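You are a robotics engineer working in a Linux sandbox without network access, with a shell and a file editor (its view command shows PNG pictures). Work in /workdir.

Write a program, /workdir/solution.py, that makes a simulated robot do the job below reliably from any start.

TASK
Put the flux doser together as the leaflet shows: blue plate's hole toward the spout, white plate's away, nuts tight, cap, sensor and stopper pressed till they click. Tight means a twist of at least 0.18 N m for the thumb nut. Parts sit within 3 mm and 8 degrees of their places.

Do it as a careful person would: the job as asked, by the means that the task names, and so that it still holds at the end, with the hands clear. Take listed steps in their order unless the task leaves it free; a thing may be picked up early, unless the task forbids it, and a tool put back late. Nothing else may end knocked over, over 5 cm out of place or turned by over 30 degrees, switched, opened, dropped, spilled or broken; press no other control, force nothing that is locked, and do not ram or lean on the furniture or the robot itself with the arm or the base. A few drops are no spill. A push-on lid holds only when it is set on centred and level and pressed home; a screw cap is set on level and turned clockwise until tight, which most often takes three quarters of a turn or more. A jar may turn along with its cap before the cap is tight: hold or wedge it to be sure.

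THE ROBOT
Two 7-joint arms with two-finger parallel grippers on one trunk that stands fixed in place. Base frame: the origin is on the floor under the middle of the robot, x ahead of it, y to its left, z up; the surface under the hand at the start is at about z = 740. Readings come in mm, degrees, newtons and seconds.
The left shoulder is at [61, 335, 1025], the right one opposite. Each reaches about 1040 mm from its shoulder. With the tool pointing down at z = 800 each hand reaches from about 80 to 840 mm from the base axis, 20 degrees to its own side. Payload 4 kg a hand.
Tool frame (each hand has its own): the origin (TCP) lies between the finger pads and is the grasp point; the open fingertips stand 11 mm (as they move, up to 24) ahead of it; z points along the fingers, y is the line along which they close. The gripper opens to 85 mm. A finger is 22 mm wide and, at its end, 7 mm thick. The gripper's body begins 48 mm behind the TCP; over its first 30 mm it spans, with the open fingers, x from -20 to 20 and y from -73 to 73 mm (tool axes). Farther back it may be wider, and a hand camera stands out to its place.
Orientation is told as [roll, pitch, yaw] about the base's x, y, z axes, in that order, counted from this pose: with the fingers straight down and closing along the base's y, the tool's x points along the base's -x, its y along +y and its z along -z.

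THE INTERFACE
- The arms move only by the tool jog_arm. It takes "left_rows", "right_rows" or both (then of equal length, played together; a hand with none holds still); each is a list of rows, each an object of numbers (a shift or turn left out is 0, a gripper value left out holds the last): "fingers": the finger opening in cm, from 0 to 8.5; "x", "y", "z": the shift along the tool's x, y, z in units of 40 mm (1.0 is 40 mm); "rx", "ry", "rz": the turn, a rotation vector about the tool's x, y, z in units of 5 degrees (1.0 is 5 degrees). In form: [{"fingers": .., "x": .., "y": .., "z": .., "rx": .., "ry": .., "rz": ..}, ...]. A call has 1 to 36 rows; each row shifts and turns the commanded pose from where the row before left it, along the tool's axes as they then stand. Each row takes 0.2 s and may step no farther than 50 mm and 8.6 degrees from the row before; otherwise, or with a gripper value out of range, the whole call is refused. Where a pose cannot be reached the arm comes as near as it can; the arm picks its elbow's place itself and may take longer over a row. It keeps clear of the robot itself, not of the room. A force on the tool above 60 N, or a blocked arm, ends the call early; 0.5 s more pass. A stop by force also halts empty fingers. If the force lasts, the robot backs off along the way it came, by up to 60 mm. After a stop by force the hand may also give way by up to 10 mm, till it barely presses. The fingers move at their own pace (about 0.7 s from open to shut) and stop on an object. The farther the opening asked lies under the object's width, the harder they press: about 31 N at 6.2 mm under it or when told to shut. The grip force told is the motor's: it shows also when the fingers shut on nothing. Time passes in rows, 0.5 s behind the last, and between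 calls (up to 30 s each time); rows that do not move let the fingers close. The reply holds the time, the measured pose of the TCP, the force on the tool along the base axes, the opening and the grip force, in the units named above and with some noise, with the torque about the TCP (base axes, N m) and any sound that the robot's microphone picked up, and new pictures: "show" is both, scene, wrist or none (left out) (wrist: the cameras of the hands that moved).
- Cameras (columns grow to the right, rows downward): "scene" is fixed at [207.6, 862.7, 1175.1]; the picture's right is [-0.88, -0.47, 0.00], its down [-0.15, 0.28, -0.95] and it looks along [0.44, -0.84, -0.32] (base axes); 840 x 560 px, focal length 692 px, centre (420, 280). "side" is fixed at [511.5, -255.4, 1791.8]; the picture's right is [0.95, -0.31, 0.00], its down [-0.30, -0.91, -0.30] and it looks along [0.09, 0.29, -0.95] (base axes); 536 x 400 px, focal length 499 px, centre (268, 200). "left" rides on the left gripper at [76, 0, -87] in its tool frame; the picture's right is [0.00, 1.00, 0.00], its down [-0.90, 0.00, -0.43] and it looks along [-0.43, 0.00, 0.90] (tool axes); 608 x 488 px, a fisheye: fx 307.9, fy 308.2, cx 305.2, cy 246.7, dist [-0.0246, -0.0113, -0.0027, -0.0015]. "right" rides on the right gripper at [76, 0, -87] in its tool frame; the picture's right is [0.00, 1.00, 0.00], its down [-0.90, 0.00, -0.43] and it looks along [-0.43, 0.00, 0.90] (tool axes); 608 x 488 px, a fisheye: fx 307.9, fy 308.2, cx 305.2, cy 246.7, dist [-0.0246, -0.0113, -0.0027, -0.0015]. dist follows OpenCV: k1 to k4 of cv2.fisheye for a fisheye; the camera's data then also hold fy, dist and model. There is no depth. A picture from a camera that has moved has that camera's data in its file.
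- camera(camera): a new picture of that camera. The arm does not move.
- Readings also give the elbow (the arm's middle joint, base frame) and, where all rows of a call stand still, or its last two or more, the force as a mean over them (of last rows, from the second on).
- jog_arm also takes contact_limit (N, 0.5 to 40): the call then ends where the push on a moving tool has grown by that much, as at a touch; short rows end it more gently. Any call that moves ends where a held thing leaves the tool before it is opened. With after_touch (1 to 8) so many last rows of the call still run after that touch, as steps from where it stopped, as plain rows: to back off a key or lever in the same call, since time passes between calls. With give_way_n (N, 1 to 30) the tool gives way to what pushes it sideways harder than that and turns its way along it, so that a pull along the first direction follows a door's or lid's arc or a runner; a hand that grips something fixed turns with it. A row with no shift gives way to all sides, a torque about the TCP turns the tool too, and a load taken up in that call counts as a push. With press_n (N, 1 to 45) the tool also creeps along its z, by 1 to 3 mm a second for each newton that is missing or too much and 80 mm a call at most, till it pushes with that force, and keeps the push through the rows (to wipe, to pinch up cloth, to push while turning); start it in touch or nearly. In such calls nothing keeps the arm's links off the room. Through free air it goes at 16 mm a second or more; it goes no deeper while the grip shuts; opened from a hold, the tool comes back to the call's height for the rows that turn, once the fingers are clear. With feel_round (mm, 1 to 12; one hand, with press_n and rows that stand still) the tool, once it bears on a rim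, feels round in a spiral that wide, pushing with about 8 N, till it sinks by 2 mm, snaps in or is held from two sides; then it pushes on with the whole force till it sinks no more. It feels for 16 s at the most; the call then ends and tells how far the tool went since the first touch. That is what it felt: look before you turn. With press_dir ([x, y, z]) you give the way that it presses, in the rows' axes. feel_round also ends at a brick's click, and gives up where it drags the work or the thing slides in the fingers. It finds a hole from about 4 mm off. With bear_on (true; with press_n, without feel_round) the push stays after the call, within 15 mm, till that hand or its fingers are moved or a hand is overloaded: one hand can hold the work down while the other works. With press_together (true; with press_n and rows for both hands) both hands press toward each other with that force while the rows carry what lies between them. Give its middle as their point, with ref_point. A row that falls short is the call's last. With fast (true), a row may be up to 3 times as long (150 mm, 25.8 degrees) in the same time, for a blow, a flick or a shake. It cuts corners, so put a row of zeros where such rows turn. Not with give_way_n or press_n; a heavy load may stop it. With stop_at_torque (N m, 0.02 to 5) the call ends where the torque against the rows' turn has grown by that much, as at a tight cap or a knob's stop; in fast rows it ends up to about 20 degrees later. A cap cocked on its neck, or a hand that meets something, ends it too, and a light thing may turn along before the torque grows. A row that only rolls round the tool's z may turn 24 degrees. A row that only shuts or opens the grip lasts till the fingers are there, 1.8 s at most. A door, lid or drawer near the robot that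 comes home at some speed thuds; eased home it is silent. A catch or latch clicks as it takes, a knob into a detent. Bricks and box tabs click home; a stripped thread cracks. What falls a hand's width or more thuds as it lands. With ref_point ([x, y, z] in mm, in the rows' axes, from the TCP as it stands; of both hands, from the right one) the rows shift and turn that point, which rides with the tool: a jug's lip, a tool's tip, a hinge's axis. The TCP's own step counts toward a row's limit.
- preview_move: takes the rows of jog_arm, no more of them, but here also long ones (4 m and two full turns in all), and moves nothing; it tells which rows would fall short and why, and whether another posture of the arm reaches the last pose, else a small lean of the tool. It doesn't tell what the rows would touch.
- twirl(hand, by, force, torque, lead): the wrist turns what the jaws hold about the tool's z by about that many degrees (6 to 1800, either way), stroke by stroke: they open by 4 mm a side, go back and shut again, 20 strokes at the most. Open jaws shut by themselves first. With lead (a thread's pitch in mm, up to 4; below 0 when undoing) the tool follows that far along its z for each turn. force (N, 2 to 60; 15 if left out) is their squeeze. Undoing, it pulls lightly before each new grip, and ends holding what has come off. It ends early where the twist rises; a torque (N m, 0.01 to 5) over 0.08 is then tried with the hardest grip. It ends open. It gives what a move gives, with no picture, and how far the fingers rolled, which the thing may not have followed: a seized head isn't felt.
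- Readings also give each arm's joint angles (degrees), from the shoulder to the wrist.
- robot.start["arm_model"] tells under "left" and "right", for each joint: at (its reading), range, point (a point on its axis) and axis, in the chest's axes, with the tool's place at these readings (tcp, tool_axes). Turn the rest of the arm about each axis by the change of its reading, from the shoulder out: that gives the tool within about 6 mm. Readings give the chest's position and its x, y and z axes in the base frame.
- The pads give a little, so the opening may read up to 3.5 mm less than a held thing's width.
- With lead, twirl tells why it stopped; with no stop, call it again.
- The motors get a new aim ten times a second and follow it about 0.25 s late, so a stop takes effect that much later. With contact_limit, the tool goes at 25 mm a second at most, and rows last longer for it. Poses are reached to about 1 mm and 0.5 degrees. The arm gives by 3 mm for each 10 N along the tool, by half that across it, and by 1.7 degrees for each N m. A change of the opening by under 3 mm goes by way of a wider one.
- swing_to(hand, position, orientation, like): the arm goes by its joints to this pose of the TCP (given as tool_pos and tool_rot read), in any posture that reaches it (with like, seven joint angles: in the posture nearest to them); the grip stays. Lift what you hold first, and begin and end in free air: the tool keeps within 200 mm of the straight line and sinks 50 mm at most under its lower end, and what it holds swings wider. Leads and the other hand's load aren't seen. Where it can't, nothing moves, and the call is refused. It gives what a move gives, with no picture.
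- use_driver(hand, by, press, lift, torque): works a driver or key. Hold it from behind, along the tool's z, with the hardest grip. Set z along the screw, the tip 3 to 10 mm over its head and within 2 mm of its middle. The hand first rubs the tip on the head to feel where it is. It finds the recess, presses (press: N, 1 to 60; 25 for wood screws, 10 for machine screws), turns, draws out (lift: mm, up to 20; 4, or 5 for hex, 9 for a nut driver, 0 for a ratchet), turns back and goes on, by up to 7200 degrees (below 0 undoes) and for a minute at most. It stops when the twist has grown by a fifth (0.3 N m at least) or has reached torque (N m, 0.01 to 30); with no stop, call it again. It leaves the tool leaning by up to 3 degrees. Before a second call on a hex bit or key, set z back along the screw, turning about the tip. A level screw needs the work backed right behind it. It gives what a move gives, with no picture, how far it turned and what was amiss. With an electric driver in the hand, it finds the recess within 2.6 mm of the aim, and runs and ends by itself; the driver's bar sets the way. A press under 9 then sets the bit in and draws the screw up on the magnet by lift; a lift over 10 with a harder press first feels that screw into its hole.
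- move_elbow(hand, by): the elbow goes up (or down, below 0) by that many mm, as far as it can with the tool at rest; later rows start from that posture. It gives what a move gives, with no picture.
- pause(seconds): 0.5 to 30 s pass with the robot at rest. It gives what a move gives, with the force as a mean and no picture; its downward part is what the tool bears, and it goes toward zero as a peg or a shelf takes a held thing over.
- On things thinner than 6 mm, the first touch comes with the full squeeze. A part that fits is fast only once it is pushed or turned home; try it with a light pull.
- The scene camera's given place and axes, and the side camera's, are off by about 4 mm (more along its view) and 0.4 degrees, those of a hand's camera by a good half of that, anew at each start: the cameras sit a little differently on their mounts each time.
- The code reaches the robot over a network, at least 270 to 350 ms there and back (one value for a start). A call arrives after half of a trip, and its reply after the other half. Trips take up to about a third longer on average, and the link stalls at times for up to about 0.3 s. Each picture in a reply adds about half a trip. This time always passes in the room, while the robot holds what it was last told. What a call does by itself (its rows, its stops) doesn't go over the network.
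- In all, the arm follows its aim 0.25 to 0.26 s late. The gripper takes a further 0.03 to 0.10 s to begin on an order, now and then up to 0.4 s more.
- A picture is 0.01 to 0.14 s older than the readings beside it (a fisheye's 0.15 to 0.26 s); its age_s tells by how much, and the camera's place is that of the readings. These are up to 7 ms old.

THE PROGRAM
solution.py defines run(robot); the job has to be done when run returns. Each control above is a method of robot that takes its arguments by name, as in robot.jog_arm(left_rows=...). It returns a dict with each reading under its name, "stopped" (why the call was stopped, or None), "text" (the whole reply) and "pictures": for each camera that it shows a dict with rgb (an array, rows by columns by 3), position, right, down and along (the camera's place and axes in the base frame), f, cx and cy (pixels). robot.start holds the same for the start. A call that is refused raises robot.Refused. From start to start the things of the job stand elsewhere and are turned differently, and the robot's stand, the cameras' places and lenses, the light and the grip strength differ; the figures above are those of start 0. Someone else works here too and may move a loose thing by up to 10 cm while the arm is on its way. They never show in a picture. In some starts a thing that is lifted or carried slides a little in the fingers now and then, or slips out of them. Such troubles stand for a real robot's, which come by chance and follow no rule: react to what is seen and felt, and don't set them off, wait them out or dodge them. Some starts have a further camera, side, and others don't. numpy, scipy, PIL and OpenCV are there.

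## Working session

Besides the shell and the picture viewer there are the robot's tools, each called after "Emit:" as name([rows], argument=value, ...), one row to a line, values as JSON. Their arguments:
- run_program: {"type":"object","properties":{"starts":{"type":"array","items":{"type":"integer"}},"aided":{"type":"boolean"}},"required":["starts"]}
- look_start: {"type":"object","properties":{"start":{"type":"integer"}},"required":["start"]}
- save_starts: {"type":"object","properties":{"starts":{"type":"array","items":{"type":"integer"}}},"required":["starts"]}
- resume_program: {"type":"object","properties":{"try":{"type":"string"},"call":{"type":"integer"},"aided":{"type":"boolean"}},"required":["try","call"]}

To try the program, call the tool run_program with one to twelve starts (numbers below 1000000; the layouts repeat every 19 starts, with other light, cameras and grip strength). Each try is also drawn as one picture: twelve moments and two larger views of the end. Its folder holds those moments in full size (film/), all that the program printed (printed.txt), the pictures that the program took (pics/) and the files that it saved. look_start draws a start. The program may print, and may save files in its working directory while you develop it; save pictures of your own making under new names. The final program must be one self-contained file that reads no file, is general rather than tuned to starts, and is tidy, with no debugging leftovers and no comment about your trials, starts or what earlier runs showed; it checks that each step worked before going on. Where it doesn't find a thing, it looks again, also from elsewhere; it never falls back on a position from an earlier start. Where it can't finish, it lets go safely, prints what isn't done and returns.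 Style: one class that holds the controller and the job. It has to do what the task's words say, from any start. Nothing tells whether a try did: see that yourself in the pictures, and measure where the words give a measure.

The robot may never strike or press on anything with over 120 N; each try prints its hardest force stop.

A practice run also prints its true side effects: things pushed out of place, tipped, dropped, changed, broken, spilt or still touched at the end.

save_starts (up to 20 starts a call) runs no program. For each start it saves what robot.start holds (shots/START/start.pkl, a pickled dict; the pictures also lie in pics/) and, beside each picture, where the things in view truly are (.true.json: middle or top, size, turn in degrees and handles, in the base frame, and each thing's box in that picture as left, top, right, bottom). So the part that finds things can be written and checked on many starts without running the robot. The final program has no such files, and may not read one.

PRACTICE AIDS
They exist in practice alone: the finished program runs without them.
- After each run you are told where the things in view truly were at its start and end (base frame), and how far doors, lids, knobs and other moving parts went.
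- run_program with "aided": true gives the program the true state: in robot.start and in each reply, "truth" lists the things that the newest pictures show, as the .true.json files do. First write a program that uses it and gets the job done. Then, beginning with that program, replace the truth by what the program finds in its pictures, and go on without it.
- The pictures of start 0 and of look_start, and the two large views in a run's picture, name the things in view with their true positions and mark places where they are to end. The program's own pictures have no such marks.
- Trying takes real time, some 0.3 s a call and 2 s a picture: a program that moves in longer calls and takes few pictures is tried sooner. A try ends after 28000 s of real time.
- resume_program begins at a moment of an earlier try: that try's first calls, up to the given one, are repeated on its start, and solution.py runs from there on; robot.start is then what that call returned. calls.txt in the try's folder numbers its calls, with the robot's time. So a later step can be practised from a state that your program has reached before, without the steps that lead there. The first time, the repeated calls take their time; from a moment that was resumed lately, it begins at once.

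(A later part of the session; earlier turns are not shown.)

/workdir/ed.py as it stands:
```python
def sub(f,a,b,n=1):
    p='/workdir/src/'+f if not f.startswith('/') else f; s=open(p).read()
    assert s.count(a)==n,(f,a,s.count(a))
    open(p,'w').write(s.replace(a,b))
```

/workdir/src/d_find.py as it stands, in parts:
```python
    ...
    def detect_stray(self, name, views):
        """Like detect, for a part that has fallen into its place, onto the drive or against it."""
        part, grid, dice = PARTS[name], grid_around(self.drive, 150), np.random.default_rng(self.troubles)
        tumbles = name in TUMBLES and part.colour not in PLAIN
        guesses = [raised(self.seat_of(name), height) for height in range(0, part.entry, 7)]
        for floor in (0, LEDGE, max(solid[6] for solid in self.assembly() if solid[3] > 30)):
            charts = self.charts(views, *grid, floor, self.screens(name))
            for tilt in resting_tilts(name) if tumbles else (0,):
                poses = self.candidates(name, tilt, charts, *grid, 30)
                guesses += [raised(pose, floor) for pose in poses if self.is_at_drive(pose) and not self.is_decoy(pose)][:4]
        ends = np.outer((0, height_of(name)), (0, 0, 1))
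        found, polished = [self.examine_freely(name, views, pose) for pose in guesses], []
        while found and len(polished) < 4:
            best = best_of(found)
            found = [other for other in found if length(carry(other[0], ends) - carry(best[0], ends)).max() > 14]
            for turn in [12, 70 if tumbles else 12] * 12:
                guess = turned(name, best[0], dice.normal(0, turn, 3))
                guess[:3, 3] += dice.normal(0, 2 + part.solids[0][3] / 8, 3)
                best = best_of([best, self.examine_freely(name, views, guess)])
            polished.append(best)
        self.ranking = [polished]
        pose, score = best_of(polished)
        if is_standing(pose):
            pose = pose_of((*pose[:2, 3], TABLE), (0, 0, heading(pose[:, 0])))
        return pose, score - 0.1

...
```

```bash
cd /workdir && cat src/g_job.py src/z_run.py build.py
```

```text
    # ---- Looking around ----

    def sweep(self, hand):
        """Pictures of this hand's half of the table; after a trouble they are taken from elsewhere."""
        self.use(hand)
        views, side, shift = [], SIDES[hand], 25 * (self.troubles % 3)
        for x, y, z, lean in SURVEY:
            station = pose_of((x - shift, side * (y + shift), z), (0, 0, side * 35))
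            self.travel(hand, station @ pose_of(turn=(0, -lean, 0)) @ DOWN, 85)
            views.append(self.look(hand))
        self.grey[hand] = np.median([self.table_colour(view) for view in views], 0)
        return views

    def look_from(self, hand, place, twist, aside, height):
        """A picture of a place on the table, taken with this twist of the wrist."""
        self.use(hand)
        outward = heading(self.wrist_offset(hand, pose_of(place[:3, 3]) @ DOWN))
        tool = pose_of((*place[:2, 3], TABLE + height), (0, 0, outward + SIDES[hand] * twist)) @ pose_of((aside, 0, 0))
        tool = self.within_reach(hand, tool @ DOWN)
        lift = max(0, self.flying_level(tool, self.obstacles()) - tool[2, 3])
        self.travel(hand, raised(tool, lift), None if self.held else 85)
        return self.look(hand)

    def looks_around(self, place):
        """Pictures of a place from two sides, one by one."""
        hand = self.held.hand if self.held else self.nearer_hand(place)
        for twist in (90, 270):
            yield self.look_from(hand, place, twist + 30 * (self.troubles % 3 - 1), 0, 225)

    def looks_at_drive(self, hand):
        return [self.look_from(hand, self.drive, twist, aside, 215)
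                for twist, aside in ((40, 0), (125, 30), (215, 60), (305, 0))]

    def calibrate(self, hand, views):
        """Finds how the hand's camera sits on its mount, by adding views of the drive to these."""
        views += self.looks_at_drive(hand)
        near = [view for view in views if view.hand == hand and length(view.camera[:2, 3] - self.drive[:2, 3]) < 260]
        self.drive, share = self.fit(PARTS['drive'].solids, near, self.drive, (5, 5, 0, 0, 0, 3), (8, 6, 4, 2.5, 1.5),
                                     calibrate=True)
        if share < LIKELY:
            self.mount[hand] = np.eye(4)
            raise RuntimeError('the drive does not look the same from all sides')

    def survey(self):
        """Finds the drive, the parts and what else is on the table."""
        self.drive, self.loose = None, {}
        for hand in SIDES:
            self.swing_home(hand)
        views = self.sweep('left') + self.sweep('right')
        charts = self.locate(['drive', 'white plate'], views, *TABLE_GRID, least=0.2)
        if 'drive' not in self.loose:
            raise RuntimeError('the drive is nowhere to be seen')
        self.drive = self.loose.pop('drive')
        self.map_clutter(charts[10], *TABLE_GRID)
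        for hand in ('right', 'left'):
            self.calibrate(hand, views)
        self.drive = self.examine('drive', views, self.drive)[0]
        self.map_clutter(self.locate(list(PARTS)[1:], views, *TABLE_GRID)[10], *TABLE_GRID)
        return True

    def search(self, name):
        """Looks for a part around the places where it has been, then all over the table and the drive."""
        fallen = self.handled or self.troubles > 1
        tilts = resting_tilts(name) if fallen else (0,)
        at_drive = fallen and any(map(self.is_at_drive, self.trail))
        views = self.looks_at_drive(self.nearer_hand(self.drive)) if at_drive else []
        views += [view for place in self.trail if length(place[:2, 3] - self.drive[:2, 3]) > 50
                  for view in self.looks_around(place)]
        found = [self.detect_resting(name, tilts, views, *grid_around(place)) for place in self.trail]
        if at_drive:
            found.append(self.detect_stray(name, views))
        if best_of(found)[1] < (SURE if len(self.decoys) > 1 else FAIR):
            views += self.sweep('left') + self.sweep('right')
            found.append(self.detect_resting(name, resting_tilts(name), views, *TABLE_GRID))
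        if best_of(found)[1] < FAIR and not at_drive:
            found.append(self.detect_stray(name, views + self.looks_at_drive(self.nearer_hand(self.drive))))
        pose, score = best_of(found)
        if score < LIKELY:
            raise LookupError(f'the {name} is nowhere to be seen')
        self.loose[name] = pose

    def track_drive(self, view, screens=()):
        """Corrects the pose of the drive, which slides easily; returns False if the picture shows it gone."""
        solids = self.assembly()
        match = self.match_edges(view, solids, self.drive, 3, screens)
        if match is None or len(match[0]) < 100:
            return bool(screens)
        best = self.fit(solids, [view], self.drive, (1, 1, 0, 0, 0, 0.5), (3, 2, 1.5), screens=screens)
        if best[1] < 0.52:
            guesses = [shift @ self.drive for shift in around(5)] + [self.drive @ spin(yaw) for yaw in (-3, 0, 3)]
            pose, share = best_of([self.fit(solids, [view], guess, (4, 4, 0, 0, 0, 3), (8, 6, 4, 2.5, 1.5), screens=screens)
                                   for guess in guesses])
            best = best_of([best, (pose, share - 0.04)])
        if best[1] > 0.4:
            self.drive = best[0]
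        return best[1] > 0.4

    def find_drive(self):
        """Looks for the drive where it was and around there; returns the picture that showed it."""
        views, last = [], self.drive
        for view in self.looks_around(last):
            views.append(view)
            if self.track_drive(view):
                return view
        self.locate(['drive'], views, *grid_around(last))
        if 'drive' not in self.loose:
            raise RuntimeError('the drive is nowhere to be seen')
        found = self.loose.pop('drive')
        self.drive = found if found[:, 0] @ last[:, 0] > 0 else found @ spin(180)
        return views[-1]

    def seat_score(self, name, view):
        """How well a picture shows the part on its seat; a nut may still stand higher."""
        part = PARTS[name]
        heights = (1, 3, 6) if part.fastening == 'screw' else (0,)
        return max(self.fit(part.solids, [view], raised(self.seat_of(name), height), (1, 1, 0.5, 0, 0, 2), (3, 2, 1.5))[1]
                   for height in heights)

    # ---- Handling a part ----

    def inspect(self, name, grasp, opening):
        """Takes a close look at a part from above its grasp; returns its pose."""
        self.use(grasp.hand)
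        self.travel(grasp.hand, raised(grasp.pose @ grasp.grip, 65), opening)
        view = self.look(grasp.hand)
        pose, score = self.examine(name, [view], grasp.pose, 4)
        # Which side is up shows only from aside; the camera of a leaning hand looks straight down.
        if self.troubles and 180 in resting_tilts(name) and not is_lying(pose) and abs(view.tool[2, 0]) < 0.3:
            other, other_score = self.examine(name, [view], pose @ pose_of((0, 0, height_of(name)), (0, 180, 0)), 4)
            pose, score = best_of([(pose, score), (other, other_score + 0.025 * other[2, 2])])
        self.trail = [self.loose.pop(name)]
        if score < LIKELY:
            self.decoys.append(grasp.pose)
            raise RuntimeError(f'the {name} is not where it was')
        if length(turn_of(inverse(grasp.pose) @ pose)) > 20 or length(pose[:3, 3] - grasp.pose[:3, 3]) > 12:
            self.loose[name] = pose
            raise RuntimeError(f'the {name} lies differently than it seemed')
        return pose

    def drag(self, name, grasp):
        """Drags a part over the table under the closed fingertips; it has to be found anew there."""
        hand = grasp.hand
        tool = self.inspect(name, grasp, 0) @ grasp.grip
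        self.handled = True
        if not self.follow(hand, [raised(tool, 20), raised(tool, -18)], 6, contact_limit=3):
            raise RuntimeError(f'the fingertips missed the {name}')
        self.follow(hand, [grasp.place @ inverse(grasp.pose) @ self.tool[hand]], 7, press_n=6)
        self.trail = [grasp.place]
        self.let_go(hand, self.tool[hand][2, 3] + 50)

    def pick(self, name, grasp):
        """Grips a part, and draws it off the drive if it lies there."""
        hand = grasp.hand
        pose = self.inspect(name, grasp, grasp.width + 18)
        tool = pose @ grasp.grip
        self.follow(hand, [self.within_reach(hand, raised(tool, 45)), tool], 10, contact_limit=5)
        if self.tool[hand][2, 3] > tool[2, 3] + 3:
            tips = [(0, side * (self.opening[hand] / 2 + 12), 10) for side in (-1, 1)]
            self.clutter = np.vstack([self.clutter, carry(tool, tips)])
            raise RuntimeError(f'something is in the way at the {name}')
        self.jog(hand, [{'fingers': 0}])
        if abs(self.opening[hand] - grasp.width) > 4:
            raise RuntimeError(f'the fingers missed the {name}')
        held = inverse(self.tool[hand]) @ pose
        held[1, 3] = inverse(grasp.grip)[1, 3]
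        self.held = Held(name, hand, held, self.opening[hand], grasp.seat, pose if grasp.place is None else grasp.place)
        self.handled = True
        if self.is_at_drive(pose) and not is_standing(pose):
            if self.go_to_level(hand, self.flying_level(tool, self.known_points()), step=12, contact_limit=10):
                raise RuntimeError(f'the {name} is caught on the drive')

    def measure_held(self, view):
        """Finds how the held part sits between the fingers; it may have slid, tipped or turned there."""
        part, pose = PARTS[self.held.name], view.tool @ self.held.pose
        turn = 3 if part.symmetry else 0
        best = self.fit(part.solids, [view], pose, (2, 0.5, 0.3, 0, 0, turn), (4, 2.5, 1.5), view.tool)
        if best[1] < 0.62:
            pads = view.tool @ pose_of((0, 0, self.fingertip(self.held.width) - 4))
            guesses = [pads @ pose_of((x, 0, z), (0, tip, 0)) @ inverse(pads) @ pose for x, z, tip in
                       ((0, 0, 0), (0, 4, 0), (0, 8, 0), (4, 2, 0), (-4, 2, 0), (0, 2, 10), (0, 2, -10))]
            guesses += [pose @ spin(yaw) for yaw in (-9, 9) if turn]
            pose, share = best_of([self.fit(part.solids, [view], guess, (3, 0.5, 3, 0.3, 5, turn), (8, 4, 2.5, 1.5), view.tool)
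                                   for guess in guesses])
            best = best_of([best, (pose, share - 0.18)])
        self.held = self.held._replace(pose=inverse(view.tool) @ best[0])

    def let_go(self, hand, level):
        """Opens the fingers a little and draws the hand up."""
        self.held = None
        self.go_to_level(hand, max(level, self.tool[hand][2, 3] + 25), step=30, opening=self.opening[hand] + 10)

    def set_down(self):
        """Stands the held part on its place on the table; after a trouble it has to be found anew there."""
        name, hand, place = self.held.name, self.held.hand, self.held.place
        self.travel(hand, raised(place @ inverse(self.held.pose), 30))
        self.measure_held(self.look(hand))
        tool = place @ inverse(self.held.pose)
        self.follow(hand, [raised(tool, 15), raised(tool, -6)], 4, contact_limit=3)
        self.trail = [place]
        if not self.troubles or is_lying(place):
            self.loose[name] = place
        self.let_go(hand, self.tool[hand][2, 3] + 65)

    def aim(self):
        """Brings the held part over its seat; returns the tool's pose for the part to be home."""
        part, hand = PARTS[self.held.name], self.held.hand
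        self.travel(hand, raised(self.drive @ self.held.seat @ inverse(self.held.pose), part.entry + 16))
        view = self.look(hand)
        self.measure_held(view)
        if not self.track_drive(view, [(part.solids, view.tool @ self.held.pose)]) and self.troubles < 2:
            raise RuntimeError('the drive is not where it was')
        return self.drive @ self.held.seat @ inverse(self.held.pose)

    def lower(self, home, stop):
        """Lowers the held part, feeling it past every rim that it catches on, till it is within stop of home."""
        hand, entry = self.held.hand, PARTS[self.held.name].entry
        path = [self.within_reach(hand, raised(home, entry + 6)), raised(home, entry + 2), raised(home, -4)]
        for _ in range(4):
            before = self.tool[hand][2, 3]
            self.follow(hand, path, 5, contact_limit=7)
            if self.tool[hand][2, 3] - home[2, 3] > stop:
                self.jog(hand, [{}] * 3, press_n=10, feel_round=3)
            if self.tool[hand][2, 3] - home[2, 3] <= stop:
                return
            if len(path) == 1 and self.tool[hand][2, 3] > before - 2:
                break
            path = [pose_of((*self.tool[hand][:2, 3], home[2, 3] - 4), turn_of(home))]
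        raise RuntimeError(f'the {self.held.name} does not go in')

    def press_till_click(self):
        forces = [16, 24, 32]
        while not re.search('heard:.*(snap|click)', self.heard):
            if not forces:
                raise RuntimeError(f'the {self.held.name} did not click')
            self.jog(self.held.hand, [{}] * 5, press_n=forces.pop(0))

    def mount_held(self):
        """Puts the held part on its seat and makes it fast."""
        name, hand = self.held.name, self.held.hand
        part = PARTS[name]
        home = self.aim()
        self.heard = ''
        if part.fastening == 'slide':
            # The fingers don't fit into the white plate's ring; the shaft guides the part the last bit.
            self.lower(raised(home, 9), 0)
        else:
            self.lower(home, {'rest': 3, 'click': 5, 'screw': 9}[part.fastening])
        if part.fastening == 'click':
            self.press_till_click()
        self.held = None
        self.trail.append(self.drive)
        if part.fastening == 'screw':
            self.run_down(name, hand)
        self.let_go(hand, TABLE + 210)
        view = self.look(hand)
        self.track_drive(view, [(part.solids, self.seat_of(name))])
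        if self.seat_score(name, view) < 0.2:
            raise RuntimeError(f'the {name} does not show on its seat')

    def is_seated(self, name, pose):
        """Whether a part in this pose is as good as mounted; a nut only has to be on its stud."""
        part, miss = PARTS[name], inverse(self.seat_of(name)) @ pose
        askew = wrap(heading(miss[:, 0]), part.symmetry) if part.symmetry else 0
        return (part.fastening != 'click' and length(miss[:2, 3]) < 2.5 and tilt_of(miss) < 4 and abs(askew) < 5
                and miss[2, 3] < (8 if part.fastening == 'screw' else 2.5))

    def install(self, name):
        """Takes a part to its seat or, if no hand can, to a better spot; returns whether it is mounted."""
        if name not in self.loose:
            self.search(name)
        pose = self.loose[name]
        if self.is_seated(name, pose):
            del self.loose[name]
        else:
            grasp = self.plan(name, pose) or self.plan_relay(name, pose) or self.plan_drag(name, pose)
            if grasp is None:
                self.trail = [self.loose.pop(name)]
                self.decoys += self.trail
                raise RuntimeError(f'the {name} cannot be gripped where it lies')
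            if not grasp.width:
                self.drag(name, grasp)
                return False
            self.pick(name, grasp)
            if grasp.seat is None:
                self.set_down()
                return False
            self.mount_held()
        self.built.append(name)
        return True

    # ---- The nuts ----

    def nut_stance(self, name, hand, height):
        """The tool's pose for turning a nut that stands this high over its seat."""
        grip = self.grips(name)[0][0]
        position = carry(self.seat_of(name), grip[:3, 3] + (0, 0, height))
        return pose_of(position, (0, 0, self.attitude(hand, self.goal[hand])[1])) @ DOWN

    def run_down(self, name, hand):
        """Runs a nut down its stud in long strokes of the wrist, till it is about to touch the holder."""
        step, to_go = 23.5, FREE_THREAD
        lead = THREAD_PITCH * step / 360
        self.follow(hand, [self.nut_stance(name, hand, to_go)], opening=36)
        for _ in range(11):
            back = int((160 + SIDES[hand] * self.joints[hand][6]) / step)
            self.jog(hand, [{'fingers': 3.6}] + [{'rz': -step / 5}] * back)
            count = min(round(to_go / lead), int((160 - SIDES[hand] * self.joints[hand][6]) / step))
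            centring = row_between(self.goal[hand], self.nut_stance(name, hand, 0.6 + to_go))
            before = heading(self.tool[hand][:, 0])
            self.jog(hand, [centring, {'fingers': 2.3}] + [{'z': lead / 40, 'rz': step / 5}] * count, stop_at_torque=0.22)
            to_go -= THREAD_PITCH * (wrap(before - heading(self.tool[hand][:, 0]) - 160) + 160) / 360
            if to_go < 2 * lead:
                return

    def turn_nut(self, name, by):
        """Turns a nut on its stud till it is tight, or back by so many degrees; returns how far it went."""
        hand = self.nearer_hand(self.drive)
        self.use(hand)
        outward = heading(self.wrist_offset(hand, self.seat_of(name) @ DOWN))
        self.travel(hand, pose_of(carry(self.seat_of(name), (0, 0, 65)), (0, 0, outward + 180)) @ DOWN, 38)
        self.track_drive(self.look(hand))
        stance = self.nut_stance(name, hand, 1)
        self.follow(hand, [raised(stance, 25), stance], 10, contact_limit=6)
        if self.tool[hand][2, 3] > stance[2, 3] + 4:
            raise RuntimeError(f'the fingers do not get round the {name}')
        rolled = 0
        for _ in range(4):
            text = self.read(self.robot.twirl(hand=hand, by=by, torque=TIGHT if by > 0 else 2 * TIGHT,
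                                              lead=THREAD_PITCH * np.sign(by)))['text']
            self.reset_goal(hand)
            rolled += sum(abs(float(angle)) for angle in re.findall(r'rolled: (-?[\d.]+)', text))
            slipped = re.search(r'at about ([\d.]+) N', text)
            if by < 0 or 'torque asked for' in text or slipped and float(slipped.group(1)) > 0.22:
                self.let_go(hand, TABLE + 225)
                return rolled
        raise RuntimeError(f'the {name} does not get tight')

    def holder_tilt(self, hand):
        """By how many degrees the holder's end under the first nut lies lower than the other."""
        view = self.look(hand)
        self.track_drive(view)
        seat, nuts = self.seat_of('holder'), [(NUT.solids, self.seat_of(name)) for name in NUTS]
        pose, _ = best_of([self.fit(PARTS['holder'].solids, [view], seat @ pose_of((0, 0, abs(tilt) / 2), (0, tilt, 0)),
                                    (1, 1, 1, 0.3, 2, 0.5), (4, 2.5, 1.5), screens=nuts) for tilt in (-3, 0, 3)])
        return turn_of(inverse(seat) @ pose)[1]

    def tighten_nuts(self):
        """Tightens the nuts in turn; the holder rocks on the barrel, so neither may run ahead."""
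        order = NUTS[::-1]
        for _ in range(3):
            for turn, name in enumerate(order * 2):
                if self.turn_nut(name, 900) < 45 and turn:
                    break
            tilt = self.holder_tilt(self.active)
            if abs(tilt) < 1.1:
                return True
            order = NUTS[::-1] if tilt > 0 else NUTS
            self.turn_nut(order[1], -(12 * np.radians(abs(tilt)) + 0.6) / THREAD_PITCH * 360)
        raise RuntimeError('the holder does not come level')

    # ---- The job ----

    def recover(self):
        """Frees the working hand after a trouble, letting go of what is stuck, and looks after the drive."""
        hand = self.active
        at_drive = self.drive is not None and length(self.tool[hand][:2, 3] - self.drive[:2, 3]) < 70
        level = max(self.tool[hand][2, 3], TABLE + (225 if at_drive else 95))
        if not self.held or self.go_to_level(hand, level, step=15, contact_limit=10):
            self.trail += [self.tool[hand]] if self.held else []
            self.let_go(hand, level)
        self.use(hand)
        if self.held:
            self.set_down()
        if self.drive is not None:
            self.find_drive()

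    def persist(self, step, attempts):
        """Repeats a step, clearing up after each trouble, till it tells that it is done; returns whether it is."""
        self.trail, self.decoys, self.troubles, self.handled, troubled = [], [], 0, False, False
        while attempts > 0:
            attempts -= 1
            try:
                if troubled:
                    troubled = False
                    self.recover()
                if step():
                    return True
            except (RuntimeError, LookupError, ValueError, self.robot.Refused) as trouble:
                print(f'Trouble: {trouble}.')
                attempts -= 4 * isinstance(trouble, LookupError)
                self.troubles, troubled = self.troubles + 1, True
        return False

    def withdraw(self):
        """Puts back what is still held and takes both hands clear."""
        if self.held:
            self.set_down()
        self.let_go(self.active, TABLE)
        for hand in SIDES:
            self.park(hand)
        return True

    def assemble(self):
        steps = [('finding the drive', self.survey, 4)]
        for name in list(PARTS)[1:]:
            steps.append((f'mounting the {name}', partial(self.install, name), 15))
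            if name == NUTS[-1]:
                steps.append(('tightening the nuts', self.tighten_nuts, 3))
        while steps and self.persist(*steps[0][1:]):
            steps.pop(0)
        self.persist(self.withdraw, 4)
        print(f'Not done: {", ".join(step[0] for step in steps)}.' if steps else 'The flux doser is assembled.')


def run(robot):
    Assembler(robot).assemble()
import sys,glob
src=''.join(open(f).read() for f in sorted(glob.glob('/workdir/src/[a-y]*.py')))
if len(sys.argv)>1: src+=open('/workdir/dev.py').read()+open(sys.argv[1]).read()
else: src+=open('/workdir/src/z_run.py').read()
compile(src,'solution.py','exec'); open('/workdir/solution.py','w').write(src); print(len(src.splitlines()),'lines')
```

```bash
cd /workdir && cp -r src src_018 && python3 - <<'E'
from ed import sub
sub('src/d_find.py',"        self.ranking = [polished]\n","")
E
python3 build.py && python3 lint.py; cat ed.py; cat dev.py x1.py
```

```text
1492 lines
shadow box length
never used __init__
shadow outline across
long lines 13
def sub(f,a,b,n=1):
    p='/workdir/src/'+f if not f.startswith('/') else f; s=open(p).read()
    assert s.count(a)==n,(f,a,s.count(a))
    open(p,'w').write(s.replace(a,b))


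# ======== development harness ========
import pickle, os, time as _time, traceback, sys
np.set_printoptions(suppress=True, precision=2, linewidth=200)
LOG = open('log.txt', 'w')
def log(*a): _print(*a, file=LOG, flush=True)
_print = print
def print(*a, **k):
    if 'file' not in k: log('!!', *a)
    e = sys.exc_info()[1]
    if e is not None and type(e) not in (RuntimeError, LookupError): log(traceback.format_exc())
    _print(*a, **k)
def p6(T): return np.r_[T[:3, 3], turn_of(T)]
def t6(T): return np.r_[T[:3, 3], Rotation.from_matrix((T @ DOWN)[:3, :3]).as_euler('xyz', degrees=True)]
class Timeout(Exception): pass
class Spy:
    cap = 1450
    def __init__(s, robot, n=0): s.r = robot; s.start = robot.start; s.Refused = robot.Refused; s.n = n; s.last = None; s.told = 0
    def __getattr__(s, k):
        f = getattr(s.r, k)
        def g(**a):
            r = f(**a); s.n += 1; s.last = r
            if r.get('time', 0) > s.cap: raise Timeout()
            h = a.get('hand') or a.get('camera') or ('left' if 'left_rows' in a else 'right')
            b = {x: (len(v) if x.endswith('rows') else v) for x, v in a.items() if x not in ('hand', 'like', 'position', 'orientation')}
            known = [l for l in r.get('text', '').split('\n') if l.strip() and not l.startswith(('left_', 'right_', 'time', 'chest', 'left joints', 'right joints', 'truth', 'stops so'))]
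            txt = ' | '.join(known)
            if 'the force on the tool changed by as much' in txt: txt = txt.split('stopped in')[0] + 'TOUCH ' + txt.split('stopped in row ')[1][:2]
            if h + '_tool_pos' in r and k != 'camera':
                F = np.array(r[h + '_contact_force'])
                log('#%d' % s.n, int(r['time']), k[:3], h[0], *['%s=%s' % (x[-4:], v) for x, v in b.items()], *r[h + '_tool_pos'], '/', *r[h + '_tool_rot'], *(['F', *F, 'T', *r[h + '_wrist_torque']] if length(F) > 2.5 else []), 'w%s' % r[h + '_width'], *(['q', *[int(q) for q in r[h + '_joint angles']]] if max(map(abs, r[h + '_tool_rot'][:2])) > 34 or abs(r[h + '_joint angles'][2]) > 65 or abs(r[h + '_joint angles'][4]) > 120 or r[h + '_joint angles'][5] < 0 else []), txt[:500])
            elif k != 'camera': log('#%d' % s.n, k, h, txt)
            return r
        return g
class Dev(Assembler):
    quiet = False
    def look(s, hand):
        v = Assembler.look(s, hand)
        pickle.dump((tuple(v), s.mount, s.grey, s.drive, s.built, s.held and tuple(s.held), s.loose), open('v%03d.pkl' % s.robot.n, 'wb'))
        s.truth = s.robot.last.get('truth') or []
        if s.truth: pickle.dump(s.truth, open('t%03d.pkl' % s.robot.n, 'wb'))
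        return v
    def true_of(s, name, pose):
        key = {'blue plate': 'outlet', 'white plate': 'inlet', 'wheel': 'pocket', 'first nut': 'nut', 'second nut': 'nut'}.get(name, name)
        mid = carry(pose, (0, 15.5 * (name == 'holder'), height_of(name) / 2 + .5))
        c = [t for t in getattr(s, 'truth', []) if key in t['name']]
        if not c: return 'no truth'
        t = min(c, key=lambda t: length(t['centre'] - mid))
        return 'TRUE %s off %s tilt %s' % (name, np.round(t['centre'] - mid, 1), t.get('tilt'))
    def measure_held(s, view):
        p = s.held.pose; s.fits = []; Assembler.measure_held(s, view); d = s.held.pose @ inverse(p)
        log('   held@%d' % s.robot.n, 'moved', (s.held.pose - p)[:3, 3], turn_of(d), 'shares', s.fits[0], max(s.fits), s.true_of(s.held.name, view.tool @ s.held.pose), 'own tilt %.1f' % tilt_of(view.tool @ s.held.pose))
    def track_drive(s, view, screens=()):
        p = s.drive; s.fits = []; r = Assembler.track_drive(s, view, screens)
        log('   drive@%d' % s.robot.n, r, (s.drive - p)[:2, 3], '%.2f' % turn_of(inverse(p) @ s.drive)[2], 'shares', s.fits[:1], max(s.fits, default=None), s.true_of('drive', s.drive)[10:26]); return r
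    def seat_score(s, name, view):
        r = Assembler.seat_score(s, name, view); log('   seated@%d %.2f col %.2f' % (s.robot.n, r, s.colour_share(name, [view], s.seat_of(name))), s.true_of(name, s.seat_of(name))); return r
    def holder_tilt(s, hand):
        r = Assembler.holder_tilt(s, hand); log('   holder tilt %.2f' % r, *[s.true_of(n, s.seat_of(n)) for n in ('holder',) + NUTS]); return r
    def fit(s, solids, views, pose, *a, **k):
        r = Assembler.fit(s, solids, views, pose, *a, **k); s.fits = getattr(s, 'fits', [])[-50:] + [round(r[1], 2)]
        if k.get('calibrate'): log('   calibrated', round(r[1], 2), p6(s.mount[views[0].hand]))
        return r
    def examine(s, kind, views, pose, scatter=0):
        r = Assembler.examine(s, kind, views, pose, scatter)
        if scatter and len(views) == 1: log('   close@%d' % s.robot.n, (r[0] - pose)[:2, 3], '%.1f score %.2f' % (turn_of(r[0] @ inverse(pose))[2], r[1]), s.true_of(kind, r[0]))
        return r
    def detect(s, name, tilt, views, *a):
        r = Assembler.detect(s, name, tilt, views, *a)
        if s.drive is not None or r[1] < .5: log('   detect@%d' % s.robot.n, name, tilt, '%.2f' % r[1], *([] if r[0] is None else [r[0][:2, 3], s.true_of(name, r[0])]))
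        return r
    def detect_stray(s, name, views):
        r = Assembler.detect_stray(s, name, views)
        log('   stray@%d' % s.robot.n, name, '%.2f' % r[1], *([] if r[0] is None else [carry(inverse(s.drive), r[0][:3, 3]).round(), 'tilt %d' % tilt_of(r[0]), s.true_of(name, r[0])]))
        return r
    def drag(s, name, g):
        log('== drag', name, round(g.cost, 1), g.hand, 'at', g.pose[:3, 3], 'tilt %d' % tilt_of(g.pose), 'to', g.place[:3, 3]); return Assembler.drag(s, name, g)
    def pick(s, name, g):
        log('== pick', name, round(g.cost, 1), g.hand, t6(g.grip), 'at', g.pose[:3, 3], 'tilt %d' % tilt_of(g.pose), *([] if g.place is None else ['to', g.place[:3, 3], 'tilt %d' % tilt_of(g.place)])); return Assembler.pick(s, name, g)
    def update_goal(s, hand, rows):
        r = Assembler.update_goal(s, hand, rows)
        if not r: log('   FELL SHORT', t6(s.goal[hand]))
        return r
    def aim(s):
        home = Assembler.aim(s); log('   home', t6(home)); return home
    def persist(s, step, attempts=5):
        t = _time.process_time(); r = Assembler.persist(s, step, attempts)
        tag = step.args[-1] if hasattr(step, 'args') else step.__name__
        pickle.dump({k: v for k, v in s.__dict__.items() if k not in ('robot', 'held', 'heard', 'rng')}, open('state_%d.pkl' % s.robot.n, 'wb')); log('CHECKPOINT', tag, r, s.robot.n, 'cpu %d' % (_time.process_time() - t))
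        return r
def make(robot, resume=None):
    A = Dev(Spy(robot, int(resume.split('_')[-1][:-4]) if resume else 0))
    if resume:
        A.__dict__.update(pickle.load(open(resume, 'rb'))); A.read(robot.start)
        for h in SIDES: A.reset_goal(h)
    return A
def run(robot):
    try: make(robot).assemble()
    except Timeout: print('timeout')
    except Exception: traceback.print_exc(file=sys.stdout)Traceback (most recent call last):
  File "<stdin>", line 2, in <module>
  File "/workdir/ed.py", line 2, in sub
    p='/workdir/src/'+f if not f.startswith('/') else f; s=open(p).read()
                                                           ~~~~^^^
FileNotFoundError: [Errno 2] No such file or directory: '/workdir/src/src/d_find.py'
```

```bash
cd /workdir && python3 - <<'E'
from ed import sub
sub('d_find.py',"        self.ranking = [polished]\n","")
E
python3 build.py && python3 lint.py; grep -n ranking solution.py
```

```text
1491 lines
shadow box length
never used __init__
shadow outline across
long lines 13
```

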